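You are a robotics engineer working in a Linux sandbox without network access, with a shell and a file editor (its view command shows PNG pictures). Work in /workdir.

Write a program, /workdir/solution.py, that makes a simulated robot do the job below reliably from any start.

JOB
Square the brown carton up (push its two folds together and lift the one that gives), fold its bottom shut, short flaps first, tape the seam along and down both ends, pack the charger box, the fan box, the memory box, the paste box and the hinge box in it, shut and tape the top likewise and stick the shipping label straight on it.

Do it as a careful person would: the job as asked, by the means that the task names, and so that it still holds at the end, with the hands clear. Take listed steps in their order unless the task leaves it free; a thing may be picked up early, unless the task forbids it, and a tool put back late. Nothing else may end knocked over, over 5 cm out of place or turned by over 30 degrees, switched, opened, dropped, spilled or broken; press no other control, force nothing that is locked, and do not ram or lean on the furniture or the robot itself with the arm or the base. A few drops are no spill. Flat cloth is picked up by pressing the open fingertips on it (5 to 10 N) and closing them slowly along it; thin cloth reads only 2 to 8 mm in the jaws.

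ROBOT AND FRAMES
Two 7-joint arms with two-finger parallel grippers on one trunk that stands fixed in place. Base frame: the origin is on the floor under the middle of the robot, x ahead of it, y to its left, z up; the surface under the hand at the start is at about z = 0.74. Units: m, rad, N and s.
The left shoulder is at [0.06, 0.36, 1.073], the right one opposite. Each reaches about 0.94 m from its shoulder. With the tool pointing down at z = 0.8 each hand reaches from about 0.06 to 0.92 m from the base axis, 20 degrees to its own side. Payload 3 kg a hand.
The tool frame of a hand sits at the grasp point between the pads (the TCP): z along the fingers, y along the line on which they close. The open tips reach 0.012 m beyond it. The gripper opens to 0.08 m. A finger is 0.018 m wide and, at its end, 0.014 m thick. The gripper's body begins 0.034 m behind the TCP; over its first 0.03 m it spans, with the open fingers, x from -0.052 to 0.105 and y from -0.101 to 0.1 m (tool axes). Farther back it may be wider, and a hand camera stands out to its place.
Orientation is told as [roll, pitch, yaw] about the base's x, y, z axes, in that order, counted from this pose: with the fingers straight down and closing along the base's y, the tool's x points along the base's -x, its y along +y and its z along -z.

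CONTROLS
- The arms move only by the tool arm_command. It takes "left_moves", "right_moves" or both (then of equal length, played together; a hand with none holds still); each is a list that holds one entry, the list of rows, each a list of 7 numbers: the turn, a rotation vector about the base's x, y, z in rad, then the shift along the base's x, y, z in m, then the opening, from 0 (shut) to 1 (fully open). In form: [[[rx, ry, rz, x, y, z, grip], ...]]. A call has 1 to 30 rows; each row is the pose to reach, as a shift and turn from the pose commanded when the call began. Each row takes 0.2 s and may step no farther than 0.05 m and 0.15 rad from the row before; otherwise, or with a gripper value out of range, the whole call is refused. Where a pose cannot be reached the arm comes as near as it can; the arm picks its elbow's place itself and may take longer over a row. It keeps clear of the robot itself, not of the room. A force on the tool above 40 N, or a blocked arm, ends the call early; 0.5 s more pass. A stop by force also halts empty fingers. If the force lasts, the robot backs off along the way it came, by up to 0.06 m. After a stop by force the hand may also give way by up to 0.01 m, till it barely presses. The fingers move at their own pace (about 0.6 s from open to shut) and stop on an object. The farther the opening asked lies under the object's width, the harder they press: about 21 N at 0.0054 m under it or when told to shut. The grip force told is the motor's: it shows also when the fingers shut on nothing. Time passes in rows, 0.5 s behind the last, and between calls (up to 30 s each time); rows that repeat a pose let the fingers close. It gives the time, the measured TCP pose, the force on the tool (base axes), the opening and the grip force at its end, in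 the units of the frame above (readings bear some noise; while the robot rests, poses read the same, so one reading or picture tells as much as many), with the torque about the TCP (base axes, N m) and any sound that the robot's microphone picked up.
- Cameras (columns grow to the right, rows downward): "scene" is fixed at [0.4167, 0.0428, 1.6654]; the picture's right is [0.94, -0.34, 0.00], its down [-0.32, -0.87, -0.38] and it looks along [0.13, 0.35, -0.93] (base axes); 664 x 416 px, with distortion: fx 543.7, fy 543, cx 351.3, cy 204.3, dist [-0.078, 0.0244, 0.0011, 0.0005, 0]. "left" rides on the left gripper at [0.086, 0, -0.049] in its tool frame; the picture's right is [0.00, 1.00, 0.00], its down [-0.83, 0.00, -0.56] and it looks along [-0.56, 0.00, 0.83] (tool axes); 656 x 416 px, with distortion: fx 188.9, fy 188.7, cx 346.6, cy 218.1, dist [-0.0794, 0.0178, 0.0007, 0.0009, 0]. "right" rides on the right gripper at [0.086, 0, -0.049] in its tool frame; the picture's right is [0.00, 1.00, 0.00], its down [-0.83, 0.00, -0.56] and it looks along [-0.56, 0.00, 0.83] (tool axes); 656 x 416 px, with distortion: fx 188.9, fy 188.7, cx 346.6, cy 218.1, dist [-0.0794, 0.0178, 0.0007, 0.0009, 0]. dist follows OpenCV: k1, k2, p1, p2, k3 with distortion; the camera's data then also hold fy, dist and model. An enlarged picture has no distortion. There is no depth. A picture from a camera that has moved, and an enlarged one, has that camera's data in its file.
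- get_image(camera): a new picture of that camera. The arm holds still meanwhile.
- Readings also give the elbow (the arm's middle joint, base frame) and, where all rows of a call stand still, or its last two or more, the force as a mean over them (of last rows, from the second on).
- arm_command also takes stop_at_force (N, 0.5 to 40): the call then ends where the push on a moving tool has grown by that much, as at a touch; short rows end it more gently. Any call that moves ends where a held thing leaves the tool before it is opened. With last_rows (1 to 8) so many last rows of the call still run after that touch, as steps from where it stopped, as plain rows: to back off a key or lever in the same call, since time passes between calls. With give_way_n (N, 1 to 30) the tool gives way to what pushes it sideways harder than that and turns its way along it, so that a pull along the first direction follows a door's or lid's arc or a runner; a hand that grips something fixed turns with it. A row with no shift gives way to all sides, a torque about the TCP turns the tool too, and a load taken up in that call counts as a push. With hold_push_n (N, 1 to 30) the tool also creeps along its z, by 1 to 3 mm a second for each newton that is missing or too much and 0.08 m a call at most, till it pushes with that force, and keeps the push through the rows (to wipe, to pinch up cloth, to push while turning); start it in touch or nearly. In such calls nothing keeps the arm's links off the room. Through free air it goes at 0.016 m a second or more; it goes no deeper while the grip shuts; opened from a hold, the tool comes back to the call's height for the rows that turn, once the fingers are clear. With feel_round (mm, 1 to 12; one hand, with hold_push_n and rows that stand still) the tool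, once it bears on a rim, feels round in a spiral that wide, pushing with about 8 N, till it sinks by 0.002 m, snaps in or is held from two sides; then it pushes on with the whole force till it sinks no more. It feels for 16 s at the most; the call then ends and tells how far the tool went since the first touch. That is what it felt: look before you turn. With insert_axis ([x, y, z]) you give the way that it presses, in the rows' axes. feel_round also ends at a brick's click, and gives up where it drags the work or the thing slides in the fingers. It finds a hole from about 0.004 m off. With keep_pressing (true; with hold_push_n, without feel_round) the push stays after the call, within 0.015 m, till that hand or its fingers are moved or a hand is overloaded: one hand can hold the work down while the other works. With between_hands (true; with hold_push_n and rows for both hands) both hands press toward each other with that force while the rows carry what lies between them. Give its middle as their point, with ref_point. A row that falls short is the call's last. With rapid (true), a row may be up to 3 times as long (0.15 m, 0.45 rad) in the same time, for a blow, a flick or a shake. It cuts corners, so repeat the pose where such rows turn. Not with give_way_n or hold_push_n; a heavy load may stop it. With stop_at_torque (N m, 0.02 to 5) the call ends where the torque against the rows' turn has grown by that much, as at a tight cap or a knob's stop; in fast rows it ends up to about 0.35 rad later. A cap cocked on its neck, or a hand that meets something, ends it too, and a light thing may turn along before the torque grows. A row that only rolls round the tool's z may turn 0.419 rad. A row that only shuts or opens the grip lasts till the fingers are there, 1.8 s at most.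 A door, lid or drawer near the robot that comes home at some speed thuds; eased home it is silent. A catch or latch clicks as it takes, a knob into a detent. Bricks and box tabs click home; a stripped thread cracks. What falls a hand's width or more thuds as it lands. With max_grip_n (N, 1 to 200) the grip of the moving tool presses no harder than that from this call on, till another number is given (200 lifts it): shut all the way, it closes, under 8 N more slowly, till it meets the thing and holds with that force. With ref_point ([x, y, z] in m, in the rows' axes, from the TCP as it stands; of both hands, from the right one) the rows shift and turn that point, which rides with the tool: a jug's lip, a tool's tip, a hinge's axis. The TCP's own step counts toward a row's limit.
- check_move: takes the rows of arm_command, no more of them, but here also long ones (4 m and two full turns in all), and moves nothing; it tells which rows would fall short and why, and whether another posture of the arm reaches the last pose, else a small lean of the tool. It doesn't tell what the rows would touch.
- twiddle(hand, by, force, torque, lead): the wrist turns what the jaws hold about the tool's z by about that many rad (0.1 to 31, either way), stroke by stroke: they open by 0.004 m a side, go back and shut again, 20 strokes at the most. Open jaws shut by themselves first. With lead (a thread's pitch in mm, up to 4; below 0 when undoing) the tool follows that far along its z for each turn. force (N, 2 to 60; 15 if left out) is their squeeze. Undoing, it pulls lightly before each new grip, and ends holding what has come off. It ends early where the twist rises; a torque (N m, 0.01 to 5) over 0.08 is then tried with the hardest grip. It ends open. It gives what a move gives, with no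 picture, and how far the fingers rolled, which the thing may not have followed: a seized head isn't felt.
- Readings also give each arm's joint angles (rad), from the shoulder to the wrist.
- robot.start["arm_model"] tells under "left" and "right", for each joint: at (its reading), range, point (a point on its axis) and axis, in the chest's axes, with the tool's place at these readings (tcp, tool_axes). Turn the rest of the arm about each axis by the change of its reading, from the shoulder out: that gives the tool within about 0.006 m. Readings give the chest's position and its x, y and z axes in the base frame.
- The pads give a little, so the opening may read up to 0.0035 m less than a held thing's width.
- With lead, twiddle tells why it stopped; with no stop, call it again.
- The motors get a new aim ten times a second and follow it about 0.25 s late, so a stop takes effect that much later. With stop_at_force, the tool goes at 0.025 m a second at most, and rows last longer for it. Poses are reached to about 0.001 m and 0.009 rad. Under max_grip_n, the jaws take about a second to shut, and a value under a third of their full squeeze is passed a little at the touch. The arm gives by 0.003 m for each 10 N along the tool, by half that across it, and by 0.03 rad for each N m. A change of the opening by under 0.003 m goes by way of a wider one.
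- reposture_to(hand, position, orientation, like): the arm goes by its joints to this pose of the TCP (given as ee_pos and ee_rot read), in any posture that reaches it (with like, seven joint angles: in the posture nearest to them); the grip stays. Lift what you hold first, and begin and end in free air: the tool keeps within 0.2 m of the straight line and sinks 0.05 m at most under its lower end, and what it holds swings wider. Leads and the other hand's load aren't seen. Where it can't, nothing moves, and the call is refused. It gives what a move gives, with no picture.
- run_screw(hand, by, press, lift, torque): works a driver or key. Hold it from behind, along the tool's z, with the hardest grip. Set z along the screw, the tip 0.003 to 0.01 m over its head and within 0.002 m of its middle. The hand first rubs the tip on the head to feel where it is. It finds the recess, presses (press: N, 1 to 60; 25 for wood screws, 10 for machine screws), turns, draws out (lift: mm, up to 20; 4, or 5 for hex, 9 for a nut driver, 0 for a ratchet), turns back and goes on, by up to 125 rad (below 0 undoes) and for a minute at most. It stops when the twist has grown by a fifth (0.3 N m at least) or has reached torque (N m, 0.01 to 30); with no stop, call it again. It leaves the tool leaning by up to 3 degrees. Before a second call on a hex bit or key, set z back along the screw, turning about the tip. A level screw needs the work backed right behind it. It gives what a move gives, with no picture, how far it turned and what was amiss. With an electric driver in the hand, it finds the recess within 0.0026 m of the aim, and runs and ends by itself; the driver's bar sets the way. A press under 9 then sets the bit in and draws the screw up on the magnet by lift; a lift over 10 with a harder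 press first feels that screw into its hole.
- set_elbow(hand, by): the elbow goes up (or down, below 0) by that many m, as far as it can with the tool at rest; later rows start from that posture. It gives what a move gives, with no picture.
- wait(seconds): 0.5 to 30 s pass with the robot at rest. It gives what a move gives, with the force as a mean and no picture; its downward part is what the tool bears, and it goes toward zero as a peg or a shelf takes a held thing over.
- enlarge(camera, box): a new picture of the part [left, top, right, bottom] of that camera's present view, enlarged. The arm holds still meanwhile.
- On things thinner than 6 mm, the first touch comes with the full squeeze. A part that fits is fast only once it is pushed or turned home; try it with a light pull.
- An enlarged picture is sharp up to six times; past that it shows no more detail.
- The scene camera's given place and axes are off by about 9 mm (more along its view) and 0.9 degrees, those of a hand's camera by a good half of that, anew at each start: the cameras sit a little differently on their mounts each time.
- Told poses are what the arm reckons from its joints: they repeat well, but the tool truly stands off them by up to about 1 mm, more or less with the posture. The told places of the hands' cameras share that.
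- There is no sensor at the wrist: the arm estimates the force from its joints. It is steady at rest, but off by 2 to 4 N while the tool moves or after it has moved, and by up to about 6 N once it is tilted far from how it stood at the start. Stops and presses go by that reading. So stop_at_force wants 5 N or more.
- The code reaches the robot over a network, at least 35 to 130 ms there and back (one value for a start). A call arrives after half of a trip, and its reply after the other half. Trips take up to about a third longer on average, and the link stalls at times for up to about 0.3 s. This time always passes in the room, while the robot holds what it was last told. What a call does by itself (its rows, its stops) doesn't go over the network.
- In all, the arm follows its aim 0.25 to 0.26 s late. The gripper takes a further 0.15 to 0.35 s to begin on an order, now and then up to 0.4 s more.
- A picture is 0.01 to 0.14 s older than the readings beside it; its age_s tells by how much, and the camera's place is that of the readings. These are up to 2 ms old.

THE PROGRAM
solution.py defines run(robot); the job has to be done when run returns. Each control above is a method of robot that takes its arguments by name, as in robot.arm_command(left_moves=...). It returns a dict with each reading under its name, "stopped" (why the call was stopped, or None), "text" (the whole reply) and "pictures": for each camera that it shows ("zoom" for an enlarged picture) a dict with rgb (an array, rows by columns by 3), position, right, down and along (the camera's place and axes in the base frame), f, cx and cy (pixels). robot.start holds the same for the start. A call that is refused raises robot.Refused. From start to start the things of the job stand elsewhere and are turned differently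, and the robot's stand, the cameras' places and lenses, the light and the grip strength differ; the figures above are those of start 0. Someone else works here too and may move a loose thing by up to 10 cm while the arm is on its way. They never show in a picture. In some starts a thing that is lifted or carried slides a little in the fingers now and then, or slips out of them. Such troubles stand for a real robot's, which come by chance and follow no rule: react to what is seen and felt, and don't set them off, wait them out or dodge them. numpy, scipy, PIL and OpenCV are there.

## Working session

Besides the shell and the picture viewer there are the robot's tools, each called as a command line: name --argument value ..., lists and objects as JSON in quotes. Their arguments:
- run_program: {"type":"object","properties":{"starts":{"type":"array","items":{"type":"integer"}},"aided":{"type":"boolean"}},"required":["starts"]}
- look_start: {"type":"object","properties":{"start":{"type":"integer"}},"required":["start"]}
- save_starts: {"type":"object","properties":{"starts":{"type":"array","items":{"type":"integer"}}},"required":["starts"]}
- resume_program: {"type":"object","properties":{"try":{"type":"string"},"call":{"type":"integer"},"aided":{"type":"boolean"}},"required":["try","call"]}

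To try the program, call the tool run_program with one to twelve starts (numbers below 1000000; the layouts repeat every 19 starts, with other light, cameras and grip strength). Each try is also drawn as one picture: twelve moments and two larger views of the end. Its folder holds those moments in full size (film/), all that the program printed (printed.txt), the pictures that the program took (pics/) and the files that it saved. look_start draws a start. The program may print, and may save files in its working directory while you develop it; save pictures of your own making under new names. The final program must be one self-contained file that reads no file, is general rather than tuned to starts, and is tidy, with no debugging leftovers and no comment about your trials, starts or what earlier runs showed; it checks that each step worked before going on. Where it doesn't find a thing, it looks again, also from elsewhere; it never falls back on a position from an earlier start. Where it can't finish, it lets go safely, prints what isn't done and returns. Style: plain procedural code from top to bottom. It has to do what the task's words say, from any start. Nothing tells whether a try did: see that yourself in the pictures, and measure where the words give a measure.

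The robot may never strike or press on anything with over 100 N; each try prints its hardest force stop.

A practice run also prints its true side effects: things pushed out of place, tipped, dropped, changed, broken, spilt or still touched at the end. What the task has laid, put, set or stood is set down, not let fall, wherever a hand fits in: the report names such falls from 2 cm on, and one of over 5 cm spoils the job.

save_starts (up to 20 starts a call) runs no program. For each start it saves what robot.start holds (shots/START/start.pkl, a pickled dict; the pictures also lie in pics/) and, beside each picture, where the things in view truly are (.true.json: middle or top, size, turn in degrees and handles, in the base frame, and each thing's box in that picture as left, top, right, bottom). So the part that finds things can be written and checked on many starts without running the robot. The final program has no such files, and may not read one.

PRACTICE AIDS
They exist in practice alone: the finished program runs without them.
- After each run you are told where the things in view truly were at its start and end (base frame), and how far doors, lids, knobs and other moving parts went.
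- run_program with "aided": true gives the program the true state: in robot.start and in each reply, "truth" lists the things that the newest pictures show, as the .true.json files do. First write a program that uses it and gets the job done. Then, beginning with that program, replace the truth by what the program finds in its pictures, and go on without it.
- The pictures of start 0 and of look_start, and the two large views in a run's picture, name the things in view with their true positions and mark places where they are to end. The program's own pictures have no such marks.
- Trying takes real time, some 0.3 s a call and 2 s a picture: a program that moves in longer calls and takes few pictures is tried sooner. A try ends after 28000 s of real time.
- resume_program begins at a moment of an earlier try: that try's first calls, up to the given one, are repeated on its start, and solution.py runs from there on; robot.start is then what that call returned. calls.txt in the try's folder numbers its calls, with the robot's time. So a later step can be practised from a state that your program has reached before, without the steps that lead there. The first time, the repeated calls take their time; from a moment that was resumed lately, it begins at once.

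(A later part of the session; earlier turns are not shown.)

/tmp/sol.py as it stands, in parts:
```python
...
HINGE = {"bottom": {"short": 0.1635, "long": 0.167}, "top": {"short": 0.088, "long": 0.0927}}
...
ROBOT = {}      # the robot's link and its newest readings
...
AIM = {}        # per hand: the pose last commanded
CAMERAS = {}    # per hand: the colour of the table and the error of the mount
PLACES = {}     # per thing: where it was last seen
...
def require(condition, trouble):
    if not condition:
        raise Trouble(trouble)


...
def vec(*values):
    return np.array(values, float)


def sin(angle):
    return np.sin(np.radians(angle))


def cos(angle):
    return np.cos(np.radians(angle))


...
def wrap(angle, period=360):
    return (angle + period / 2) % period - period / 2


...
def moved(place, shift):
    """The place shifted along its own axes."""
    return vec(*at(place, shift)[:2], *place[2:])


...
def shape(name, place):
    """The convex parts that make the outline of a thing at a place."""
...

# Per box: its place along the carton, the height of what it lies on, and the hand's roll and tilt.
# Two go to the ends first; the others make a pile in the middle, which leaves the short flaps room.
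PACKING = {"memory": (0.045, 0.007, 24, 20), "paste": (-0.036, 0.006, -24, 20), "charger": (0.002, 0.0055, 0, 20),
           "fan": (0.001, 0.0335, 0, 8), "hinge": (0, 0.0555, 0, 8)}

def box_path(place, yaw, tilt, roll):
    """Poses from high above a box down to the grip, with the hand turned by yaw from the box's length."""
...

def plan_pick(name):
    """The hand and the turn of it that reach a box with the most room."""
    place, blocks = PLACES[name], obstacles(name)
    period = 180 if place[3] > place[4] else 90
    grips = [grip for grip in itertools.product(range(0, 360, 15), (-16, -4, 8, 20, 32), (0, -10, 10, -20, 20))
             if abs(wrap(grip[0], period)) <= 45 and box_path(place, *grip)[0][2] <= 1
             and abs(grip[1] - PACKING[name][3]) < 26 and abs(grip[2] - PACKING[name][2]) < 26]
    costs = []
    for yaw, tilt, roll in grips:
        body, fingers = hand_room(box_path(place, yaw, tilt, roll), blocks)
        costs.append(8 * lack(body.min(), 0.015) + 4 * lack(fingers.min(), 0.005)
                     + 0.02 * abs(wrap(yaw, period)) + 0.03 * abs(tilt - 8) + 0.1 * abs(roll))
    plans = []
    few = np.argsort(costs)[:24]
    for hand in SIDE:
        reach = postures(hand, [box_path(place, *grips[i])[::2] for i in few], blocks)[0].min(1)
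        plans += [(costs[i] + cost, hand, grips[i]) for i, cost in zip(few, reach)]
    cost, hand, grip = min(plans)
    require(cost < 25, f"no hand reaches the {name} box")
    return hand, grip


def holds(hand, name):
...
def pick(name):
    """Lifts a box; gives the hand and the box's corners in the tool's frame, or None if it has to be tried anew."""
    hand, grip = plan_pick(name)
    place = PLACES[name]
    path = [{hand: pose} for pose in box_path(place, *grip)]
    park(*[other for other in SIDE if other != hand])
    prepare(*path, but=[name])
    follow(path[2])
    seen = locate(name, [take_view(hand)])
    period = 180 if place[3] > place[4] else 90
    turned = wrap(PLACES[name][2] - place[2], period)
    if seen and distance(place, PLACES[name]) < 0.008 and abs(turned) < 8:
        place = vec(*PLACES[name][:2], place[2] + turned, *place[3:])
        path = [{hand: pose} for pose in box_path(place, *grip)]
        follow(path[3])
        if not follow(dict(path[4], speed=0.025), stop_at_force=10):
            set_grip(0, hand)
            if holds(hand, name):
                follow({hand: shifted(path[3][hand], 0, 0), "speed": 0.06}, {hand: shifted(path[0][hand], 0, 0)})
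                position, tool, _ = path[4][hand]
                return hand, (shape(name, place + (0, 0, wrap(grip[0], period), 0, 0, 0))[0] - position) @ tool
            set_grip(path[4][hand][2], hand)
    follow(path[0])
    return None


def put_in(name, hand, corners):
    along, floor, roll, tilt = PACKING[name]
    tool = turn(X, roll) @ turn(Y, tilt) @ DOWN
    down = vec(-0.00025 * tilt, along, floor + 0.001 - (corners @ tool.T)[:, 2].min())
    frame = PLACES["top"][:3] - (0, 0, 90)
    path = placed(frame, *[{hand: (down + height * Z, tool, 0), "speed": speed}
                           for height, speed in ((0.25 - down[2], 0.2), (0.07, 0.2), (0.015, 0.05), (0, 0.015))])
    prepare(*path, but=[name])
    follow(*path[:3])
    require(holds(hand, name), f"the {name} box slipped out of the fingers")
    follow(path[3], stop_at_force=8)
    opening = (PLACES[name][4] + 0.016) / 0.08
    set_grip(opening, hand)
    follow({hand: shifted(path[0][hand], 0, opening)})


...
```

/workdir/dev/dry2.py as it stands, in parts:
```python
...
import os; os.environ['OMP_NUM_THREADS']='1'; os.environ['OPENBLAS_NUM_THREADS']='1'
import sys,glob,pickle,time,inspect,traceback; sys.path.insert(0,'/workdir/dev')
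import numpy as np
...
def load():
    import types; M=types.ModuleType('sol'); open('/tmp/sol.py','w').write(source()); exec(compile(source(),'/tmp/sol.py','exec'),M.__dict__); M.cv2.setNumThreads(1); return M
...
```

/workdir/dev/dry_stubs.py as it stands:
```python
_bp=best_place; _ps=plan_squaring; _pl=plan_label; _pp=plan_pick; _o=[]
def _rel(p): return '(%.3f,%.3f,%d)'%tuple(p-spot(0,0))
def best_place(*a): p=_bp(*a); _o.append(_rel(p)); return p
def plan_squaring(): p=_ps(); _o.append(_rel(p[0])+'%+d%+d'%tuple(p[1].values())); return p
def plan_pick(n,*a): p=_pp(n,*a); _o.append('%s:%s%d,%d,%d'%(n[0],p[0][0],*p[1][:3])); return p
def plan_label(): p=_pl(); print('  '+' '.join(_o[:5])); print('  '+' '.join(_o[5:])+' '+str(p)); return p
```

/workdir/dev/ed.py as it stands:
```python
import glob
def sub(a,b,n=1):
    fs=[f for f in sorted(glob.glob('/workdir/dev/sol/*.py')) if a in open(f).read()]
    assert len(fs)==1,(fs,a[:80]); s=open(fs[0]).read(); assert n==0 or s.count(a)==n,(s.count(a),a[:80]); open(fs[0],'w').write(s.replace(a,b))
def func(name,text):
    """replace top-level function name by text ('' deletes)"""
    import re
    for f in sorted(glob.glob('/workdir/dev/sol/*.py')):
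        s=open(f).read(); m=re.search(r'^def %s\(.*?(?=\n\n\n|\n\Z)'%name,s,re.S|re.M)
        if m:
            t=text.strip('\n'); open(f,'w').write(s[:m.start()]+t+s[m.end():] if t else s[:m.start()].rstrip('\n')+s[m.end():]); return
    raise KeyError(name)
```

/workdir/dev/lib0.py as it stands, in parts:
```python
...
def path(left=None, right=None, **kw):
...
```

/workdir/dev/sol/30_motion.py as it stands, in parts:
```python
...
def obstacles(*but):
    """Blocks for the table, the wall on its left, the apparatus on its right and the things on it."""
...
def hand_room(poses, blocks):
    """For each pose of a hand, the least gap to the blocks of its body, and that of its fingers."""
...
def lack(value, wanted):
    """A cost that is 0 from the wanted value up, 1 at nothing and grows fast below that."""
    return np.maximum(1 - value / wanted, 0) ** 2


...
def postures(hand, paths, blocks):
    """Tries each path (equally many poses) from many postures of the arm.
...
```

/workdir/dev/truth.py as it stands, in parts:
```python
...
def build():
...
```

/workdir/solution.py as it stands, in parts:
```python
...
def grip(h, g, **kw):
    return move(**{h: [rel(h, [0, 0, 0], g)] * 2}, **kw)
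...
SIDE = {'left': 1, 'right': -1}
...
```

```bash
cd /workdir && cat > dev/devtail.py <<'E'


# ================================================================ DEV TAIL
import sys as _sys, pickle as _pk, time as _time, copy as _copy, base64 as _b64, traceback as _tb
_LOG = open('log.txt', 'w'); _D = {'n': 0, 'job': -1, 'states': {}, 'views': [], 'truth': {}, 'finds': []}
_LOW = ('call', 'follow', 'travel', 'set_grip', '<listcomp>', '<lambda>', '<dictcomp>', 'run', '_w', '_m', '_where', '<genexpr>', '_job')
def _log(*a): print(*a, file=_LOG, flush=True)
def _f(v, k=1, d=0): return '(' + ','.join('%.*f' % (d, x * k) for x in v) + ')'
def _pl(p): return '(%.4f,%.4f' % tuple(p[:2]) + ''.join(',%.1f' % x for x in p[2:] if abs(x) > .1 or x == 0 or x == p[2]) + ')'
def _where():
    f = _sys._getframe(); st = []
    while f:
        if f.f_globals is globals() and f.f_code.co_name not in _LOW: st.append('%s:%d' % (f.f_code.co_name, f.f_lineno - f.f_code.co_firstlineno))
        f = f.f_back
    return st
class _Stop(BaseException): pass
class _Proxy:
    def __init__(s, robot): s._r = robot; s.Refused = robot.Refused; s.start = robot.start
    def __getattr__(s, name):
        def _m(**kw):
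            st = _where(); w = '<'.join(st[:3 if st and st[0].startswith(('prepare', 'take_view')) else 1])
            try: r = getattr(s._r, name)(**kw)
            except s.Refused as e:
                _log('  REFUSED', name, kw.get('hand', ''), w, str(e)[:300]); raise
            _D['n'] += 1
            for t in r.get('truth') or []: _D['truth'][t['name']] = dict(t, n=_D['n'])
            if name in ('get_image', 'enlarge'):
                p = next(iter(r['pictures'].values()))
                _D['views'].append({'n': _D['n'], 'camera': kw['camera'], 'where': w, 'truth': r.get('truth'), 'places': _copy.deepcopy(PLACES), 'cameras': _copy.deepcopy(CAMERAS),
                    'png': cv2.imencode('.png', np.asarray(p['rgb'], np.uint8))[1].tobytes() if _OPT.get('png') else None,
                    'pic': {k: v for k, v in p.items() if k != 'rgb'}, 'robot': {k: v for k, v in ROBOT.items() if k not in ('link', 'pictures', 'truth', 'text')}})
                p['n'] = _D['n']
                return r
            o = '#%d t%.0f %s %s' % (_D['n'], r['time_s'], {'arm_command': 'mv', 'reposture_to': 'rp'}.get(name, name), w)
            for h in SIDE:
                if h + '_moves' in kw or name == 'wait':
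                    e = np.array(r[h + '_ee_pos']) - AIM[h][0] - (kw[h + '_moves'][0][-1][3:6] if name != 'wait' else 0)
                    o += ' |%s e%s F%s o%.1f' % (h[0], _f(e, 1000), _f(r[h + '_force']), r[h + '_opening'] * 1000)
            if 'hand' in kw: o += ' %s q%s' % (kw['hand'][0], _f(r[kw['hand'] + '_joint angles'], 1, 1)) + ' dq%.2f' % np.abs(np.array(r[kw['hand'] + '_joint angles']) - kw.get('like', 0)).max()
            if r['stopped']: o += ' STOPPED ' + str(r['stopped'])[:200]
            for k in r:
                if not any(x in k for x in ('_ee_', '_force', 'torque', 'opening', 'joint', 'elbow', 'chest', 'truth', 'pictures', 'text', 'time_s', 'stopped', 'stops so', 'mean force', 'hardest press')): o += ' [%s: %s]' % (k, str(r[k])[:200])
            _log(o); return r
        return _m
def _true(name):
    T = _D['truth']; k = {'gun': 'red tape gun', 'label': 'shipping label', 'leaflet': 'carton leaflet'}.get(name, name + ' box')
    if name in ('flat', 'bottom', 'top'):
        t = T.get('brown carton inside')
        if not t: return None
        a = t['yaw'] + 90
        if name == 'flat': return vec(t['top'][0] + .04 * cos(a) + .075 * sin(a), t['top'][1] + .04 * sin(a) - .075 * cos(a), a), t['n']
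        return vec(*t['top'][:2], t['yaw']), t['n']
    if k not in T: return None
    t = T[k]; p = vec(*t['centre'][:2], t['yaw'] + 90 * (name in ('label', 'leaflet')))
    return (moved(p, -.0965 * X) if name == 'leaflet' else p), t['n']
def _cmp(name):
    t = _true(name); p = PLACES[name]
    return '%s %s' % (name, _pl(p)) + ('' if t is None else ' ERR%s %.1f%s' % (_f(p[:2] - t[0][:2], 1000), wrap(p[2] - t[0][2], 90 if name == 'fan' else 180), '' if _D['n'] - t[1] < 8 else ' (old)'))
def _flaps():
    T = _D['truth']
    return ' '.join('%s=%.0f' % (''.join(w[0] for w in k.split()[2:]), t['now']) for k, t in sorted(T.items()) if 'now' in t and 'carton' in k and _D['n'] - t['n'] < 3)
def _hook(name, after):
    f = globals()[name]
    def _w(*a, **k):
        t = _time.process_time(); r = f(*a, **k); _log('   ', name, after(r, *a), '(cpu %.1f)' % (_time.process_time() - t)); return r
    globals()[name] = _w
def _fitted(r, views, guesses, *a):
    _D['finds'].append({'views': [v.get('n') for v in views], 'guesses': guesses, 'result': r})
    return ' '.join('%s q%.0f' % (n, 100 * v[1]) for n, v in r.items())
def _brief(r): return str([_pl(x) if isinstance(x, np.ndarray) and x.ndim == 1 and len(x) > 2 else x for x in (r if isinstance(r, tuple) else [r])])[:160]
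_hook('fit', _fitted)
_hook('locate', lambda r, name, *a: '%s %s %s' % (r, _cmp(name), _flaps() if name in HINGE else ''))
_hook('survey', lambda r: '\n      '.join([''] + [_cmp(n) for n in PLACES] + ['%s mount %s %s table %s' % (h, _f(c['mount'][:3], 1000), _f(c['mount'][3:], 1, 1), _f(c['table'], 1, 2)) for h, c in CAMERAS.items()]))
_hook('shows', lambda r, views, name, *a: '%s %.2f' % (name, r))
for _n in ('best_place', 'plan_squaring', 'plan_pick', 'plan_label'): _hook(_n, lambda r, *a: _brief(r))
def _save(): _pk.dump({k: _D[k] for k in ('states', 'views', 'finds', 'start')}, open('dev.pkl', 'wb'))
def _jobhook(name):
    f = globals()[name]
    def _job(*a):
        _D['job'] += 1; j = _D['job']
        if j < _OPT['first']: return
        if j == _OPT['first'] and _STATE:
            s = _pk.loads(_b64.b64decode(_STATE)); _D['n'] = s['n']
            for k in ('PLACES', 'CAMERAS', 'AIM', 'ROBOT'): globals()[k].update(s[k])
        _D['states'][j] = _copy.deepcopy({'n': _D['n'], 'PLACES': PLACES, 'CAMERAS': CAMERAS, 'AIM': AIM, 'ROBOT': {k: v for k, v in ROBOT.items() if k not in ('link', 'pictures', 'truth', 'text')}})
        if j > _OPT['last']: raise _Stop
        _log('JOB', j, name, a, 'at call', _D['n']); f(*a)
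        if _OPT.get('snap'): ROBOT['link'].get_image(camera='scene'); _log('    END', j, _flaps())
    globals()[name] = _job
for _n in ('survey', 'square_up', 'fold_shut', 'tape_shut', 'open_for_packing', 'pack', 'stick_label'): _jobhook(_n)
_run, _let_go = run, let_go
def let_go():
    _log('TROUBLE', _tb.format_exc()[-500:]); ROBOT['link'].get_image(camera='scene'); [ROBOT['link'].get_image(camera=h) for h in SIDE]; _let_go()
def run(robot):
    p = _Proxy(robot)
    if _STATE: p.start = _pk.loads(_b64.b64decode(_STATE))['start']
    _D['start'] = {k: v for k, v in p.start.items() if k not in ('pictures', 'truth', 'text')}
    try: _run(p); _log('RETURNED job', _D['job'])
    except _Stop: _log('STOPPED AS ASKED')
    except Exception: _log('CRASH', _tb.format_exc()[-1200:])
    finally: _save()
E
cat > dev/build.py <<'E'
"""build.py final | build.py [last=N] [snap=1] [resume=RUNDIR:JOB] [extra=file]"""
import sys,glob,pickle,base64,py_compile
src=''.join(open(f).read() for f in sorted(glob.glob('/workdir/dev/sol/*.py')))
if 'final' not in sys.argv:
    o=dict(a.split('=') for a in sys.argv[1:]); opt={'first':0,'last':int(o.get('last',99)),'snap':int(o.get('snap',1)),'png':int(o.get('png',0))}; state=''
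    if 'resume' in o:
        d,j=o['resume'].split(':'); d=glob.glob('/workdir/runs/'+d)[0]; D=pickle.load(open(d+'/dev.pkl','rb')); s=dict(D['states'][int(j)],start=D['start']); opt['first']=int(j)
        state=base64.b64encode(pickle.dumps(s)).decode(); print('resume',d,'call',s['n'],'t',s['ROBOT']['time_s'],open(d+'/calls.txt').read().splitlines()[s['n']-2:s['n']+1])
    src+='\n_OPT = %r\n_STATE = %r\n'%(opt,state)+(open(o['extra']).read() if 'extra' in o else '')+open('/workdir/dev/devtail.py').read()
open('/workdir/solution.py','w').write(src); py_compile.compile('/workdir/solution.py',doraise=True); print(len(src.splitlines()),'lines')
E
python3 - <<'E'
import sys; sys.path.insert(0,'/workdir/dev')
from ed import *
func('plan_pick','''
def plan_pick(name):
    """The hand and the turn of it that reach a box with the most room."""
    place, blocks = PLACES[name], obstacles(name)
    period = 180 if place[3] > place[4] else 90
    grips = [grip for grip in itertools.product(range(0, 360, 15), (-16, -4, 8, 20, 32, 44), (0, -10, 10, -20, 20))
             if abs(wrap(grip[0], period)) <= 45 and box_path(place, *grip)[0][2] <= 1
             and abs(grip[1] - packing_turn(name, grip)[0]) < 26 and abs(grip[2] - PACKING[name][2]) < 26]
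    costs = []
    for yaw, tilt, roll in grips:
        body, fingers = hand_room(box_path(place, yaw, tilt, roll), blocks)
        costs.append(8 * lack(body.min(), 0.015) + 4 * lack(fingers.min(), 0.005)
                     + 0.02 * abs(wrap(yaw, period)) + 0.03 * abs(tilt - 8) + 0.1 * abs(roll))
    best = (25, "", ())
    for few in np.array_split(np.argsort(costs), len(grips) // 24 + 1):
        if costs[few[0]] + 4 < best[0]:
            for hand in SIDE:
                reach = postures(hand, [box_path(place, *grips[i])[::2] for i in few], blocks)[0].min(1)
                best = min(best, *[(costs[i] + cost, hand, grips[i]) for i, cost in zip(few, reach)])
    require(best[1], f"no hand reaches the {name} box")
    return best[1:]
''')
sub('''def plan_pick(name):''','''def packing_turn(name, grip):
    """The tilt and roll of the hand in the carton; on top of the pile it may stay nearer to how it gripped."""
    _, floor, roll = PACKING[name]
    if floor < 0.02:
        return 20, roll
    return np.clip(grip[1], 5, 22), np.clip(grip[2], -8, 8)


def plan_pick(name):''')
sub('''# Per box: its place along the carton, the height of what it lies on, and the hand's roll and tilt.''','''# Per box: its place along the carton, the height of what it lies on, and the hand's roll.''')
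sub('''{"memory": (0.045, 0.007, 24, 20), "paste": (-0.036, 0.006, -24, 20), "charger": (0.002, 0.0055, 0, 20),
           "fan": (0.001, 0.0335, 0, 8), "hinge": (0, 0.0555, 0, 8)}''','''{"memory": (0.045, 0.007, 24), "paste": (-0.036, 0.006, -24), "charger": (0.002, 0.0055, 0),
           "fan": (0.001, 0.0335, 0), "hinge": (0, 0.0555, 0)}''')
sub('''return hand, (shape(name, place + (0, 0, wrap(grip[0], period), 0, 0, 0))[0] - position) @ tool''','''return hand, grip, (shape(name, place + (0, 0, wrap(grip[0], period), 0, 0, 0))[0] - position) @ tool''')
sub('''def put_in(name, hand, corners):
    along, floor, roll, tilt = PACKING[name]
''','''def put_in(name, hand, grip, corners):
    along, floor, _ = PACKING[name]
    tilt, roll = packing_turn(name, grip)
''')
E
HIDE=put_in,take_gun,put_gun timeout 570 python3 dev/dry2.py all
```

```text
== 0: 282 calls, 691 s sim, cpu 32
  push_flaps:bot~: arms 30
  push_flaps:bot: arms 22
  take_label:: l.q5 54
  (0.050,-0.060,-12)-1+1 (0.140,-0.075,0) (0.085,-0.055,0) (0.085,-0.030,90) m:l180,8,0
  p:l225,8,0 c:l0,8,0 f:l90,8,0 h:l0,8,0 (0.115,-0.075,15) ('left', 50, 0, -1)
== 1: 282 calls, 682 s sim, cpu 31
  look:~: l.hand/wall -1
  move_carton:top~: arms 15
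  run_tape:top: r.q4 7
  (0.050,-0.060,-12)+1+1 (0.140,-0.075,0) (0.085,-0.030,0) (0.085,-0.030,90) m:l180,8,0
  p:l45,8,0 c:l180,8,0 f:l0,8,0 h:r0,8,0 (0.140,-0.075,15) ('left', 40, 40, 1)
== 2: 282 calls, 686 s sim, cpu 31
  stand_up:~: l.q4 79
  stand_up:: l.q4 65
  move_carton:top~: arms 15
  run_tape:top: r.q4 8
  take_label:~: l.q4 75
  take_label:: l.q4 75
  (0.050,-0.040,0)+1+1 (0.140,-0.075,0) (0.085,-0.030,0) (0.085,-0.030,90) m:l180,8,0
  p:l330,8,0 c:l210,44,-10 f:l270,8,0 h:r0,8,0 (0.140,-0.075,15) ('left', 50, 20, -1)
== 3: 282 calls, 682 s sim, cpu 31
  look:~: l.hand/wall -1
  move_carton:top~: arms 17
  (0.050,-0.040,0)+1+1 (0.140,-0.075,0) (0.085,-0.030,0) (0.085,-0.030,90) m:l180,8,0
  p:l0,8,0 c:l180,8,0 f:l0,8,0 h:r0,44,0 (0.140,-0.075,15) ('left', 40, 40, 1)
== 4: 282 calls, 683 s sim, cpu 32
  move_carton:top~: arms 17
  (0.050,-0.040,0)+1+1 (0.140,-0.075,0) (0.085,-0.030,0) (0.085,-0.030,90) m:l150,8,0
  p:l180,8,0 c:l330,-4,-10 f:l0,8,0 h:l180,8,0 (0.140,-0.075,15) ('left', 40, 40, 1)
== 5: 282 calls, 690 s sim, cpu 32
  look:~: r.q6 0
  stand_up:~: l.q4 36
  stand_up:: l.q4 29 r.hand/gun -4
  run_tape:bot: l.q4 33 r.q5 0
  run_tape SHORT: left 15 right 25
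  push_flaps:top: l.q4 56
  pick:mem: l.hand/top 1
  run_tape:top: l.q4 66 r.q4 0
  (0.110,-0.040,0)-1+1 (0.140,-0.075,0) (0.120,-0.055,0) (0.120,-0.030,90) m:l150,32,0
  p:l225,-4,0 c:l195,8,0 f:l180,8,0 h:l180,8,0 (0.170,-0.075,15) ('right', 50, 40, 1)
== 6: 282 calls, 693 s sim, cpu 32
  stand_up:~: l.q4 78
  stand_up:: l.q4 65 l.q7 71
  run_tape:bot: r.q4 74
  move_carton:top~: arms 17
  run_tape:top: r.q4 7
  (0.050,-0.040,0)-1+1 (0.115,-0.075,0) (0.085,-0.030,0) (0.085,-0.030,90) m:l180,8,0
  p:l315,8,0 c:l180,8,0 f:l0,8,0 h:r180,8,0 (0.140,-0.075,15) ('right', 50, 40, 1)
== 7: 283 calls, 691 s sim, cpu 33
  run_tape:top: r.q4 6
  take_label:~: arms 28
  take_label:: arms 26
  (0.050,-0.060,-12)-1+1 (0.140,-0.075,0) (0.085,-0.055,0) (0.085,-0.030,90) m:l180,8,0
  p:l225,-4,0 c:l0,20,0 f:l0,8,0 h:l150,20,0 (0.140,-0.075,15) ('right', 50, 40, 1)
== 8: 282 calls, 679 s sim, cpu 33
  look:~: l.hand/wall -1
  move_carton:top~: arms 15
  run_tape:top: r.q4 7
  (0.080,0.000,0)+1+1 (0.140,-0.075,0) (0.085,-0.030,0) (0.085,-0.030,90) m:l0,8,0
  p:l0,8,0 c:l0,20,0 f:l180,8,0 h:r0,8,0 (0.140,-0.075,15) ('left', 50, 40, 1)
== 9: 282 calls, 680 s sim, cpu 33
  move_carton:top~: arms 13
  run_tape:top: r.q4 0
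  run_tape SHORT: right 21
  (0.080,0.000,0)+1+1 (0.140,-0.075,0) (0.085,-0.030,0) (0.085,-0.030,90) m:l0,8,0
  p:l0,8,0 c:l150,32,0 f:l90,8,0 h:l180,8,0 (0.115,-0.110,15) ('left', 40, 40, 1)
== 10: 282 calls, 690 s sim, cpu 35
  stand_up:~: l.q4 78
  stand_up:: l.q4 65 l.q7 71
  move_carton:top~: arms 17
  run_tape:top: r.q4 7
  (0.050,-0.040,0)-1+1 (0.140,-0.075,0) (0.085,-0.030,0) (0.085,-0.030,90) m:l180,8,0
  p:l45,8,0 c:l0,8,0 f:l90,8,0 h:l180,8,0 (0.140,-0.075,15) ('right', 40, 40, 1)
== 11: 282 calls, 687 s sim, cpu 35
  push_flaps:bot: arms 30
  (0.050,-0.040,0)+1+1 (0.140,-0.075,0) (0.085,-0.055,0) (0.085,-0.030,90) m:l30,-4,0
  p:l0,8,0 c:l30,20,0 f:l0,8,0 h:r195,8,0 (0.140,-0.075,15) ('left', 50, 20, -1)
== 12: 282 calls, 687 s sim, cpu 37
  look:~: l.hand/wall -13
  stand_up:: l.q4 50
  push_flaps:top: l.q4 41
  run_tape:top: l.q4 54 r.q4 0
  run_tape SHORT: right 36
  (0.080,-0.080,-12)-1+1 (0.140,-0.075,0) (0.100,-0.055,0) (0.120,-0.030,90) m:l210,44,0
  p:l180,8,0 c:l345,8,0 f:l90,8,0 h:r0,-4,0 (0.115,-0.075,15) ('right', 40, 40, 1)
== 13: 283 calls, 684 s sim, cpu 36
  move_carton:top~: arms 17
  run_tape:top: r.q4 8
  (0.050,-0.080,-12)+1+1 (0.140,-0.075,0) (0.085,-0.030,0) (0.085,-0.030,90) m:l30,8,0
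  p:l0,-4,0 c:l0,8,0 f:l0,8,0 h:l180,8,0 (0.140,-0.075,15) ('right', 40, 40, 1)
== 14: 282 calls, 683 s sim, cpu 34
  move_carton:top~: arms 13
  run_tape:top: r.q4 0
  run_tape SHORT: right 21
  (0.050,-0.060,-12)+1+1 (0.140,-0.075,0) (0.085,-0.030,0) (0.085,-0.030,90) m:l180,8,0
  p:l0,8,0 c:l15,8,0 f:l90,8,0 h:l180,8,0 (0.115,-0.110,15) ('left', 40, 40, 1)
== 15: 282 calls, 681 s sim, cpu 34
  move_carton:top~: arms 17
  run_tape:top: r.q4 7
  (0.050,-0.040,-12)+1+1 (0.140,-0.075,0) (0.085,-0.030,0) (0.085,-0.030,90) m:l180,8,0
  p:l0,8,0 c:l180,8,0 f:l90,8,0 h:l210,8,0 (0.140,-0.075,15) ('left', 40, 20, 1)
== 16: 282 calls, 689 s sim, cpu 33
  stand_up:: l.q4 53
  push_flaps:top: l.q4 41
  move_carton:top~: arms 16
  run_tape:top: l.q4 55 r.q4 0
  run_tape SHORT: right 36
  take_label:~: l.q4 67
  take_label:: l.q4 67
  (0.080,-0.040,-12)-1+1 (0.140,-0.075,0) (0.100,-0.030,0) (0.120,-0.030,90) m:l165,20,0
  p:l180,-4,0 c:l180,8,0 f:l75,8,0 h:r180,8,0 (0.115,-0.075,15) ('left', 40, 40, 1)
== 17: 282 calls, 685 s sim, cpu 34
  look:~: l.hand/wall 3
  (0.050,-0.040,0)+1+1 (0.115,-0.075,0) (0.085,-0.055,0) (0.085,-0.030,90) m:l180,-4,0
  p:l0,-4,0 c:l210,20,0 f:l0,8,0 h:r210,20,-10 (0.115,-0.075,15) ('left', 40, 40, 1)
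== 18: 282 calls, 682 s sim, cpu 33
  move_carton:top~: arms 15
  run_tape:top: r.q4 8
  (0.080,0.000,0)+1+1 (0.140,-0.075,0) (0.085,-0.030,0) (0.085,-0.030,90) m:l330,20,0
  p:l180,-4,0 c:l0,8,0 f:l0,20,0 h:r0,8,0 (0.140,-0.075,15) ('right', 40, 20, -1)
```

```bash
cd /workdir && python3 dev/build.py last=2
```

```text
1493 lines
```

run_program --starts '[0,1,5,17]' --aided true

```text
start 0: the program ran to its end; ended at 211 s after 76 calls; force stops 0; side effects: none; picture: runs/032_start0/film.png
truly, at the start (base frame, m): charger box middle [0.693, 0.482, 0.755], turned -118.0 degrees; brown carton inside top [0.461, 0.328, 0.818], turned -86.0 degrees; fan box middle [0.666, 0.35, 0.751], turned -119.0 degrees; memory box middle [0.695, 0.254, 0.749], turned -87.0 degrees; paste box middle [0.771, 0.342, 0.752], turned 101.0 degrees; hinge box middle [0.692, 0.128, 0.752], turned -57.0 degrees; shipping label middle [0.421, 0.53, 0.815], turned -75.0 degrees; label feeder middle [0.446, 0.537, 0.777], turned -75.0 degrees; brown carton left bottom flap middle [0.418, 0.361, 0.748], turned to 0.0 degrees (shut 90.0, open 0.0); red tape gun middle [0.552, -0.061, 0.769], turned 10.0 degrees; brown carton left wall middle [0.498, 0.366, 0.748], turned to 2.0 degrees (shut 90.0, open 0.0); brown carton back wall middle [0.51, 0.181, 0.751], turned to 178.0 degrees (shut 90.0, open 0.0); brown carton back bottom flap middle [0.426, 0.176, 0.751], turned to 0.0 degrees (shut 90.0, open 0.0); brown carton front bottom flap middle [0.417, 0.325, 0.742], turned to 0.0 degrees (shut 90.0, open 0.0); brown carton back top flap middle [0.594, 0.187, 0.751], turned to 0.0 degrees (shut 90.0, open 0.0); brown carton left top flap middle [0.578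, 0.371, 0.748], turned to 0.0 degrees (shut 90.0, open 0.0)
truly, at the end (base frame, m): brown carton middle [0.492, 0.239, 0.861], turned -178.0 degrees; charger box middle [0.693, 0.482, 0.755], turned -118.0 degrees; brown carton inside top [0.495, 0.162, 0.901], turned -178.0 degrees; fan box middle [0.666, 0.35, 0.751], turned -119.0 degrees; memory box middle [0.695, 0.254, 0.749], turned -87.0 degrees; paste box middle [0.771, 0.342, 0.752], turned 101.0 degrees; hinge box middle [0.692, 0.128, 0.752], turned -57.0 degrees; shipping label middle [0.421, 0.53, 0.815], turned -75.0 degrees; brown carton back bottom flap middle [0.501, 0.116, 0.93], turned to 53.0 degrees (shut 90.0, open 0.0); brown carton front bottom flap middle [0.493, 0.208, 0.93], turned to 53.0 degrees (shut 90.0, open 0.0); brown carton left bottom flap middle [0.571, 0.163, 0.904], turned to 88.8 degrees (shut 90.0, open 0.0); brown carton right bottom flap middle [0.423, 0.161, 0.903], turned to 89.9 degrees (shut 90.0, open 0.0); brown carton back wall middle [0.502, 0.085, 0.861], turned to 88.2 degrees (shut 90.0, open 0.0); brown carton right wall middle [0.385, 0.159, 0.861], turned to 91.8 degrees (shut 90.0, open 0.0); brown carton left wall middle [0.609, 0.165, 0.861], turned to 91.8 degrees (shut 90.0, open 0.0); brown carton back top flap middle [0.502, 0.086, 0.778], turned to 0.8 degrees (shut 90.0, open 0.0)
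truly, parts that move: brown carton left bottom flap turns from 90 (shut) to 0 (open) degrees: 0 at the start, 0 to 146.3 on the way, 88.8 at the end; brown carton left wall turns from 90 (shut) to 0 (open) degrees: 2 at the start, 2 to 135 on the way, 91.8 at the end; brown carton back wall turns from 90 (shut) to 0 (open) degrees: 178 at the start, 45 to 178 on the way, 88.2 at the end; brown carton back bottom flap turns from 90 (shut) to 0 (open) degrees: 0 at the start, -1.4 to 90.3 on the way, 53 at the end; brown carton front bottom flap turns from 90 (shut) to 0 (open) degrees: 0 at the start, -1.5 to 90.3 on the way, 53 at the end; brown carton back top flap turns from 90 (shut) to 0 (open) degrees: 0 at the start, 0 to 0.8 on the way, 0.8 at the end; brown carton left top flap turns from 90 (shut) to 0 (open) degrees: 0 at the start, 0 to 0.3 on the way, 0.3 at the end; brown carton front top flap turns from 90 (shut) to 0 (open) degrees: 0 at the start, 0 to 2.2 on the way, 0.9 at the end

start 1: the program ran to its end; ended at 209 s after 76 calls; force stops 0; side effects: none; picture: runs/032_start1/film.png
truly, at the start (base frame, m): charger box middle [0.722, 0.395, 0.755], turned 28.0 degrees; brown carton inside top [0.473, 0.215, 0.818], turned -90.0 degrees; fan box middle [0.698, 0.235, 0.751], turned -88.0 degrees; memory box middle [0.698, 0.135, 0.749], turned -89.0 degrees; paste box middle [0.659, 0.029, 0.752], turned -92.0 degrees; hinge box middle [0.731, -0.008, 0.752], turned -15.0 degrees; shipping label middle [0.523, 0.44, 0.815], turned -90.0 degrees; brown carton back top flap middle [0.597, 0.065, 0.751], turned to 0.0 degrees (shut 90.0, open 0.0); brown carton back wall middle [0.513, 0.065, 0.751], turned to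 178.0 degrees (shut 90.0, open 0.0); red tape gun middle [0.552, -0.161, 0.769], turned 10.0 degrees; carton leaflet middle [0.897, 0.14, 0.873], turned -90.0 degrees; brown carton front top flap middle [0.597, 0.215, 0.742], turned to 0.0 degrees (shut 90.0, open 0.0); label feeder middle [0.549, 0.44, 0.777], turned -90.0 degrees; brown carton back bottom flap middle [0.429, 0.065, 0.751], turned to 0.0 degrees (shut 90.0, open 0.0); brown carton left top flap middle [0.593, 0.25, 0.748], turned to 0.0 degrees (shut 90.0, open 0.0); brown carton left wall middle [0.513, 0.25, 0.748], turned to 2.0 degrees (shut 90.0, open 0.0)
truly, at the end (base frame, m): brown carton middle [0.482, 0.134, 0.861], turned -179.0 degrees; charger box middle [0.722, 0.395, 0.755], turned 28.0 degrees; fan box middle [0.698, 0.235, 0.751], turned -88.0 degrees; memory box middle [0.698, 0.135, 0.749], turned -89.0 degrees; paste box middle [0.659, 0.029, 0.752], turned -92.0 degrees; hinge box middle [0.731, -0.008, 0.752], turned -15.0 degrees; shipping label middle [0.523, 0.44, 0.815], turned -90.0 degrees; brown carton front bottom flap middle [0.483, 0.104, 0.93], turned to 53.0 degrees (shut 90.0, open 0.0); brown carton back bottom flap middle [0.483, 0.011, 0.93], turned to 53.0 degrees (shut 90.0, open 0.0); brown carton right bottom flap middle [0.409, 0.056, 0.905], turned to 87.5 degrees (shut 90.0, open 0.0); brown carton left bottom flap middle [0.556, 0.059, 0.902], turned to 92.4 degrees (shut 90.0, open 0.0); brown carton back wall middle [0.483, -0.02, 0.861], turned to 90.5 degrees (shut 90.0, open 0.0); brown carton right wall middle [0.371, 0.055, 0.861], turned to 89.5 degrees (shut 90.0, open 0.0); brown carton front top flap middle [0.482, 0.134, 0.778], turned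 to 0.2 degrees (shut 90.0, open 0.0); brown carton back top flap middle [0.483, -0.019, 0.778], turned to 0.9 degrees (shut 90.0, open 0.0); brown carton right top flap middle [0.371, 0.055, 0.782], turned to 0.0 degrees (shut 90.0, open 0.0)
truly, parts that move: brown carton back top flap turns from 90 (shut) to 0 (open) degrees: 0 at the start, 0 to 0.9 on the way, 0.9 at the end; brown carton back wall turns from 90 (shut) to 0 (open) degrees: 178 at the start, 45 to 178 on the way, 90.5 at the end; brown carton front top flap turns from 90 (shut) to 0 (open) degrees: 0 at the start, 0 to 0.6 on the way, 0.2 at the end; brown carton back bottom flap turns from 90 (shut) to 0 (open) degrees: 0 at the start, -0.3 to 90.3 on the way, 53 at the end; brown carton left top flap turns from 90 (shut) to 0 (open) degrees: 0 at the start, 0 to 0.3 on the way, 0.3 at the end; brown carton left wall turns from 90 (shut) to 0 (open) degrees: 2 at the start, 2 to 135 on the way, 89.5 at the end; brown carton left bottom flap turns from 90 (shut) to 0 (open) degrees: 0 at the start, 0 to 152.2 on the way, 92.4 at the end; brown carton front bottom flap turns from 90 (shut) to 0 (open) degrees: 0 at the start, -0.2 to 90.3 on the way, 53 at the end

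start 5: the program ran to its end; ended at 204 s after 76 calls; force stops 0; side effects: none; picture: runs/032_start5/film.png
truly, at the start (base frame, m): brown carton middle [0.365, 0.233, 0.742], turned -77.0 degrees; charger box middle [0.582, 0.419, 0.755], turned 109.0 degrees; brown carton inside top [0.326, 0.224, 0.818], turned -77.0 degrees; fan box middle [0.623, 0.301, 0.751], turned 170.0 degrees; memory box middle [0.551, 0.234, 0.749], turned -85.0 degrees; paste box middle [0.651, 0.159, 0.752], turned 90.0 degrees; hinge box middle [0.64, 0.059, 0.752], turned 50.0 degrees; shipping label middle [0.411, 0.455, 0.815], turned -92.0 degrees; brown carton back top flap middle [0.479, 0.105, 0.751], turned to 0.0 degrees (shut 90.0, open 0.0); red tape gun middle [0.452, -0.111, 0.769], turned 10.0 degrees; brown carton right wall middle [0.405, 0.052, 0.744], turned to 2.0 degrees (shut 90.0, open 0.0); brown carton back wall middle [0.398, 0.086, 0.751], turned to 178.0 degrees (shut 90.0, open 0.0); label feeder middle [0.437, 0.454, 0.777], turned -92.0 degrees; brown carton right bottom flap middle [0.327, 0.034, 0.744], turned to -0.0 degrees (shut 90.0, open 0.0); brown carton back bottom flap middle [0.316, 0.068, 0.751], turned to 0.0 degrees (shut 90.0, open 0.0); brown carton front top flap middle [0.446, 0.251, 0.742], turned to 0.0 degrees (shut 90.0, open 0.0)
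truly, at the end (base frame, m): brown carton middle [0.403, 0.199, 0.861], turned -175.0 degrees; charger box middle [0.582, 0.419, 0.755], turned 109.0 degrees; fan box middle [0.623, 0.301, 0.751], turned 170.0 degrees; memory box middle [0.551, 0.234, 0.749], turned -85.0 degrees; paste box middle [0.651, 0.159, 0.752], turned 90.0 degrees; hinge box middle [0.64, 0.059, 0.752], turned 50.0 degrees; shipping label middle [0.411, 0.455, 0.815], turned -92.0 degrees; brown carton front bottom flap middle [0.406, 0.168, 0.93], turned to 53.0 degrees (shut 90.0, open 0.0); brown carton back bottom flap middle [0.407, 0.076, 0.93], turned to 53.0 degrees (shut 90.0, open 0.0); brown carton left bottom flap middle [0.48, 0.13, 0.904], turned to 88.8 degrees (shut 90.0, open 0.0); brown carton right bottom flap middle [0.333, 0.114, 0.902], turned to 92.0 degrees (shut 90.0, open 0.0); brown carton back wall middle [0.41, 0.045, 0.861], turned to 92.5 degrees (shut 90.0, open 0.0); brown carton right wall middle [0.295, 0.112, 0.861], turned to 87.5 degrees (shut 90.0, open 0.0); brown carton front top flap middle [0.403, 0.198, 0.778], turned to 0.8 degrees (shut 90.0, open 0.0); brown carton back top flap middle [0.41, 0.046, 0.778], turned to 1.3 degrees (shut 90.0, open 0.0); brown carton left top flap middle [0.518, 0.132, 0.782], turned to 0.3 degrees (shut 90.0, open 0.0)
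truly, parts that move: brown carton back top flap turns from 90 (shut) to 0 (open) degrees: 0 at the start, 0 to 1.4 on the way, 1.3 at the end; brown carton right wall turns from 90 (shut) to 0 (open) degrees: 2 at the start, 2 to 135 on the way, 87.5 at the end; brown carton back wall turns from 90 (shut) to 0 (open) degrees: 178 at the start, 45 to 178 on the way, 92.5 at the end; brown carton right bottom flap turns from 90 (shut) to 0 (open) degrees: -0 at the start, -0 to 151.4 on the way, 92 at the end; brown carton back bottom flap turns from 90 (shut) to 0 (open) degrees: 0 at the start, -0.4 to 90.3 on the way, 53 at the end; brown carton front top flap turns from 90 (shut) to 0 (open) degrees: 0 at the start, 0 to 1 on the way, 0.8 at the end; brown carton left wall turns from 90 (shut) to 0 (open) degrees: 2 at the start, 2 to 135 on the way, 87.5 at the end; brown carton left top flap turns from 90 (shut) to 0 (open) degrees: 0 at the start, 0 to 0.3 on the way, 0.3 at the end

start 17: the program ran to its end; ended at 207 s after 76 calls; force stops 0; side effects: none; picture: runs/032_start17/film.png
truly, at the start (base frame, m): brown carton middle [0.627, 0.22, 0.742], turned -87.0 degrees; charger box middle [0.768, 0.398, 0.755], turned 93.0 degrees; brown carton inside top [0.587, 0.218, 0.818], turned -87.0 degrees; fan box middle [0.803, 0.243, 0.751], turned -81.0 degrees; memory box middle [0.815, 0.129, 0.749], turned 178.0 degrees; paste box middle [0.813, 0.059, 0.752], turned -15.0 degrees; hinge box middle [0.827, -0.002, 0.752], turned 1.0 degrees; shipping label middle [0.596, 0.428, 0.815], turned -90.0 degrees; brown carton back bottom flap middle [0.55, 0.066, 0.751], turned to 0.0 degrees (shut 90.0, open 0.0); label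 feeder middle [0.622, 0.428, 0.777], turned -90.0 degrees; red tape gun middle [0.652, -0.161, 0.769], turned 10.0 degrees; brown carton back wall middle [0.634, 0.07, 0.751], turned to 178.0 degrees (shut 90.0, open 0.0); brown carton left bottom flap middle [0.546, 0.251, 0.748], turned to 0.0 degrees (shut 90.0, open 0.0); brown carton left wall middle [0.625, 0.255, 0.748], turned to 2.0 degrees (shut 90.0, open 0.0); brown carton front bottom flap middle [0.543, 0.216, 0.742], turned to 0.0 degrees (shut 90.0, open 0.0); brown carton back top flap middle [0.717, 0.074, 0.751], turned to 0.0 degrees (shut 90.0, open 0.0)
truly, at the end (base frame, m): brown carton middle [0.565, 0.149, 0.861], turned -179.0 degrees; charger box middle [0.768, 0.398, 0.755], turned 93.0 degrees; brown carton inside top [0.566, 0.072, 0.901], turned -179.0 degrees; fan box middle [0.803, 0.243, 0.751], turned -81.0 degrees; memory box middle [0.815, 0.129, 0.749], turned 178.0 degrees; paste box middle [0.813, 0.059, 0.752], turned -15.0 degrees; hinge box middle [0.827, -0.002, 0.752], turned 1.0 degrees; shipping label middle [0.596, 0.428, 0.815], turned -90.0 degrees; brown carton front bottom flap middle [0.565, 0.118, 0.93], turned to 53.0 degrees (shut 90.0, open 0.0); brown carton back bottom flap middle [0.572, 0.026, 0.93], turned to 53.0 degrees (shut 90.0, open 0.0); brown carton right bottom flap middle [0.495, 0.071, 0.903], turned to 91.0 degrees (shut 90.0, open 0.0); brown carton left bottom flap middle [0.642, 0.072, 0.904], turned to 88.4 degrees (shut 90.0, open 0.0); brown carton back wall middle [0.572, -0.005, 0.861], turned to 88.5 degrees (shut 90.0, open 0.0); brown carton right wall middle [0.457, 0.069, 0.861], turned to 91.5 degrees (shut 90.0, open 0.0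); brown carton front top flap middle [0.565, 0.148, 0.778], turned to 1.2 degrees (shut 90.0, open 0.0); brown carton back top flap middle [0.572, -0.004, 0.778], turned to 1.0 degrees (shut 90.0, open 0.0)
truly, parts that move: brown carton back bottom flap turns from 90 (shut) to 0 (open) degrees: 0 at the start, -1.4 to 90.3 on the way, 53 at the end; brown carton back wall turns from 90 (shut) to 0 (open) degrees: 178 at the start, 45 to 178 on the way, 88.5 at the end; brown carton left bottom flap turns from 90 (shut) to 0 (open) degrees: 0 at the start, 0 to 144.6 on the way, 88.4 at the end; brown carton left wall turns from 90 (shut) to 0 (open) degrees: 2 at the start, 2 to 135 on the way, 91.5 at the end; brown carton front bottom flap turns from 90 (shut) to 0 (open) degrees: 0 at the start, -1.3 to 90.3 on the way, 53 at the end; brown carton back top flap turns from 90 (shut) to 0 (open) degrees: 0 at the start, 0 to 1.2 on the way, 1 at the end; brown carton left top flap turns from 90 (shut) to 0 (open) degrees: 0 at the start, 0 to 0.3 on the way, 0.3 at the end; brown carton front top flap turns from 90 (shut) to 0 (open) degrees: 0 at the start, 0 to 1.9 on the way, 1.2 at the end
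```

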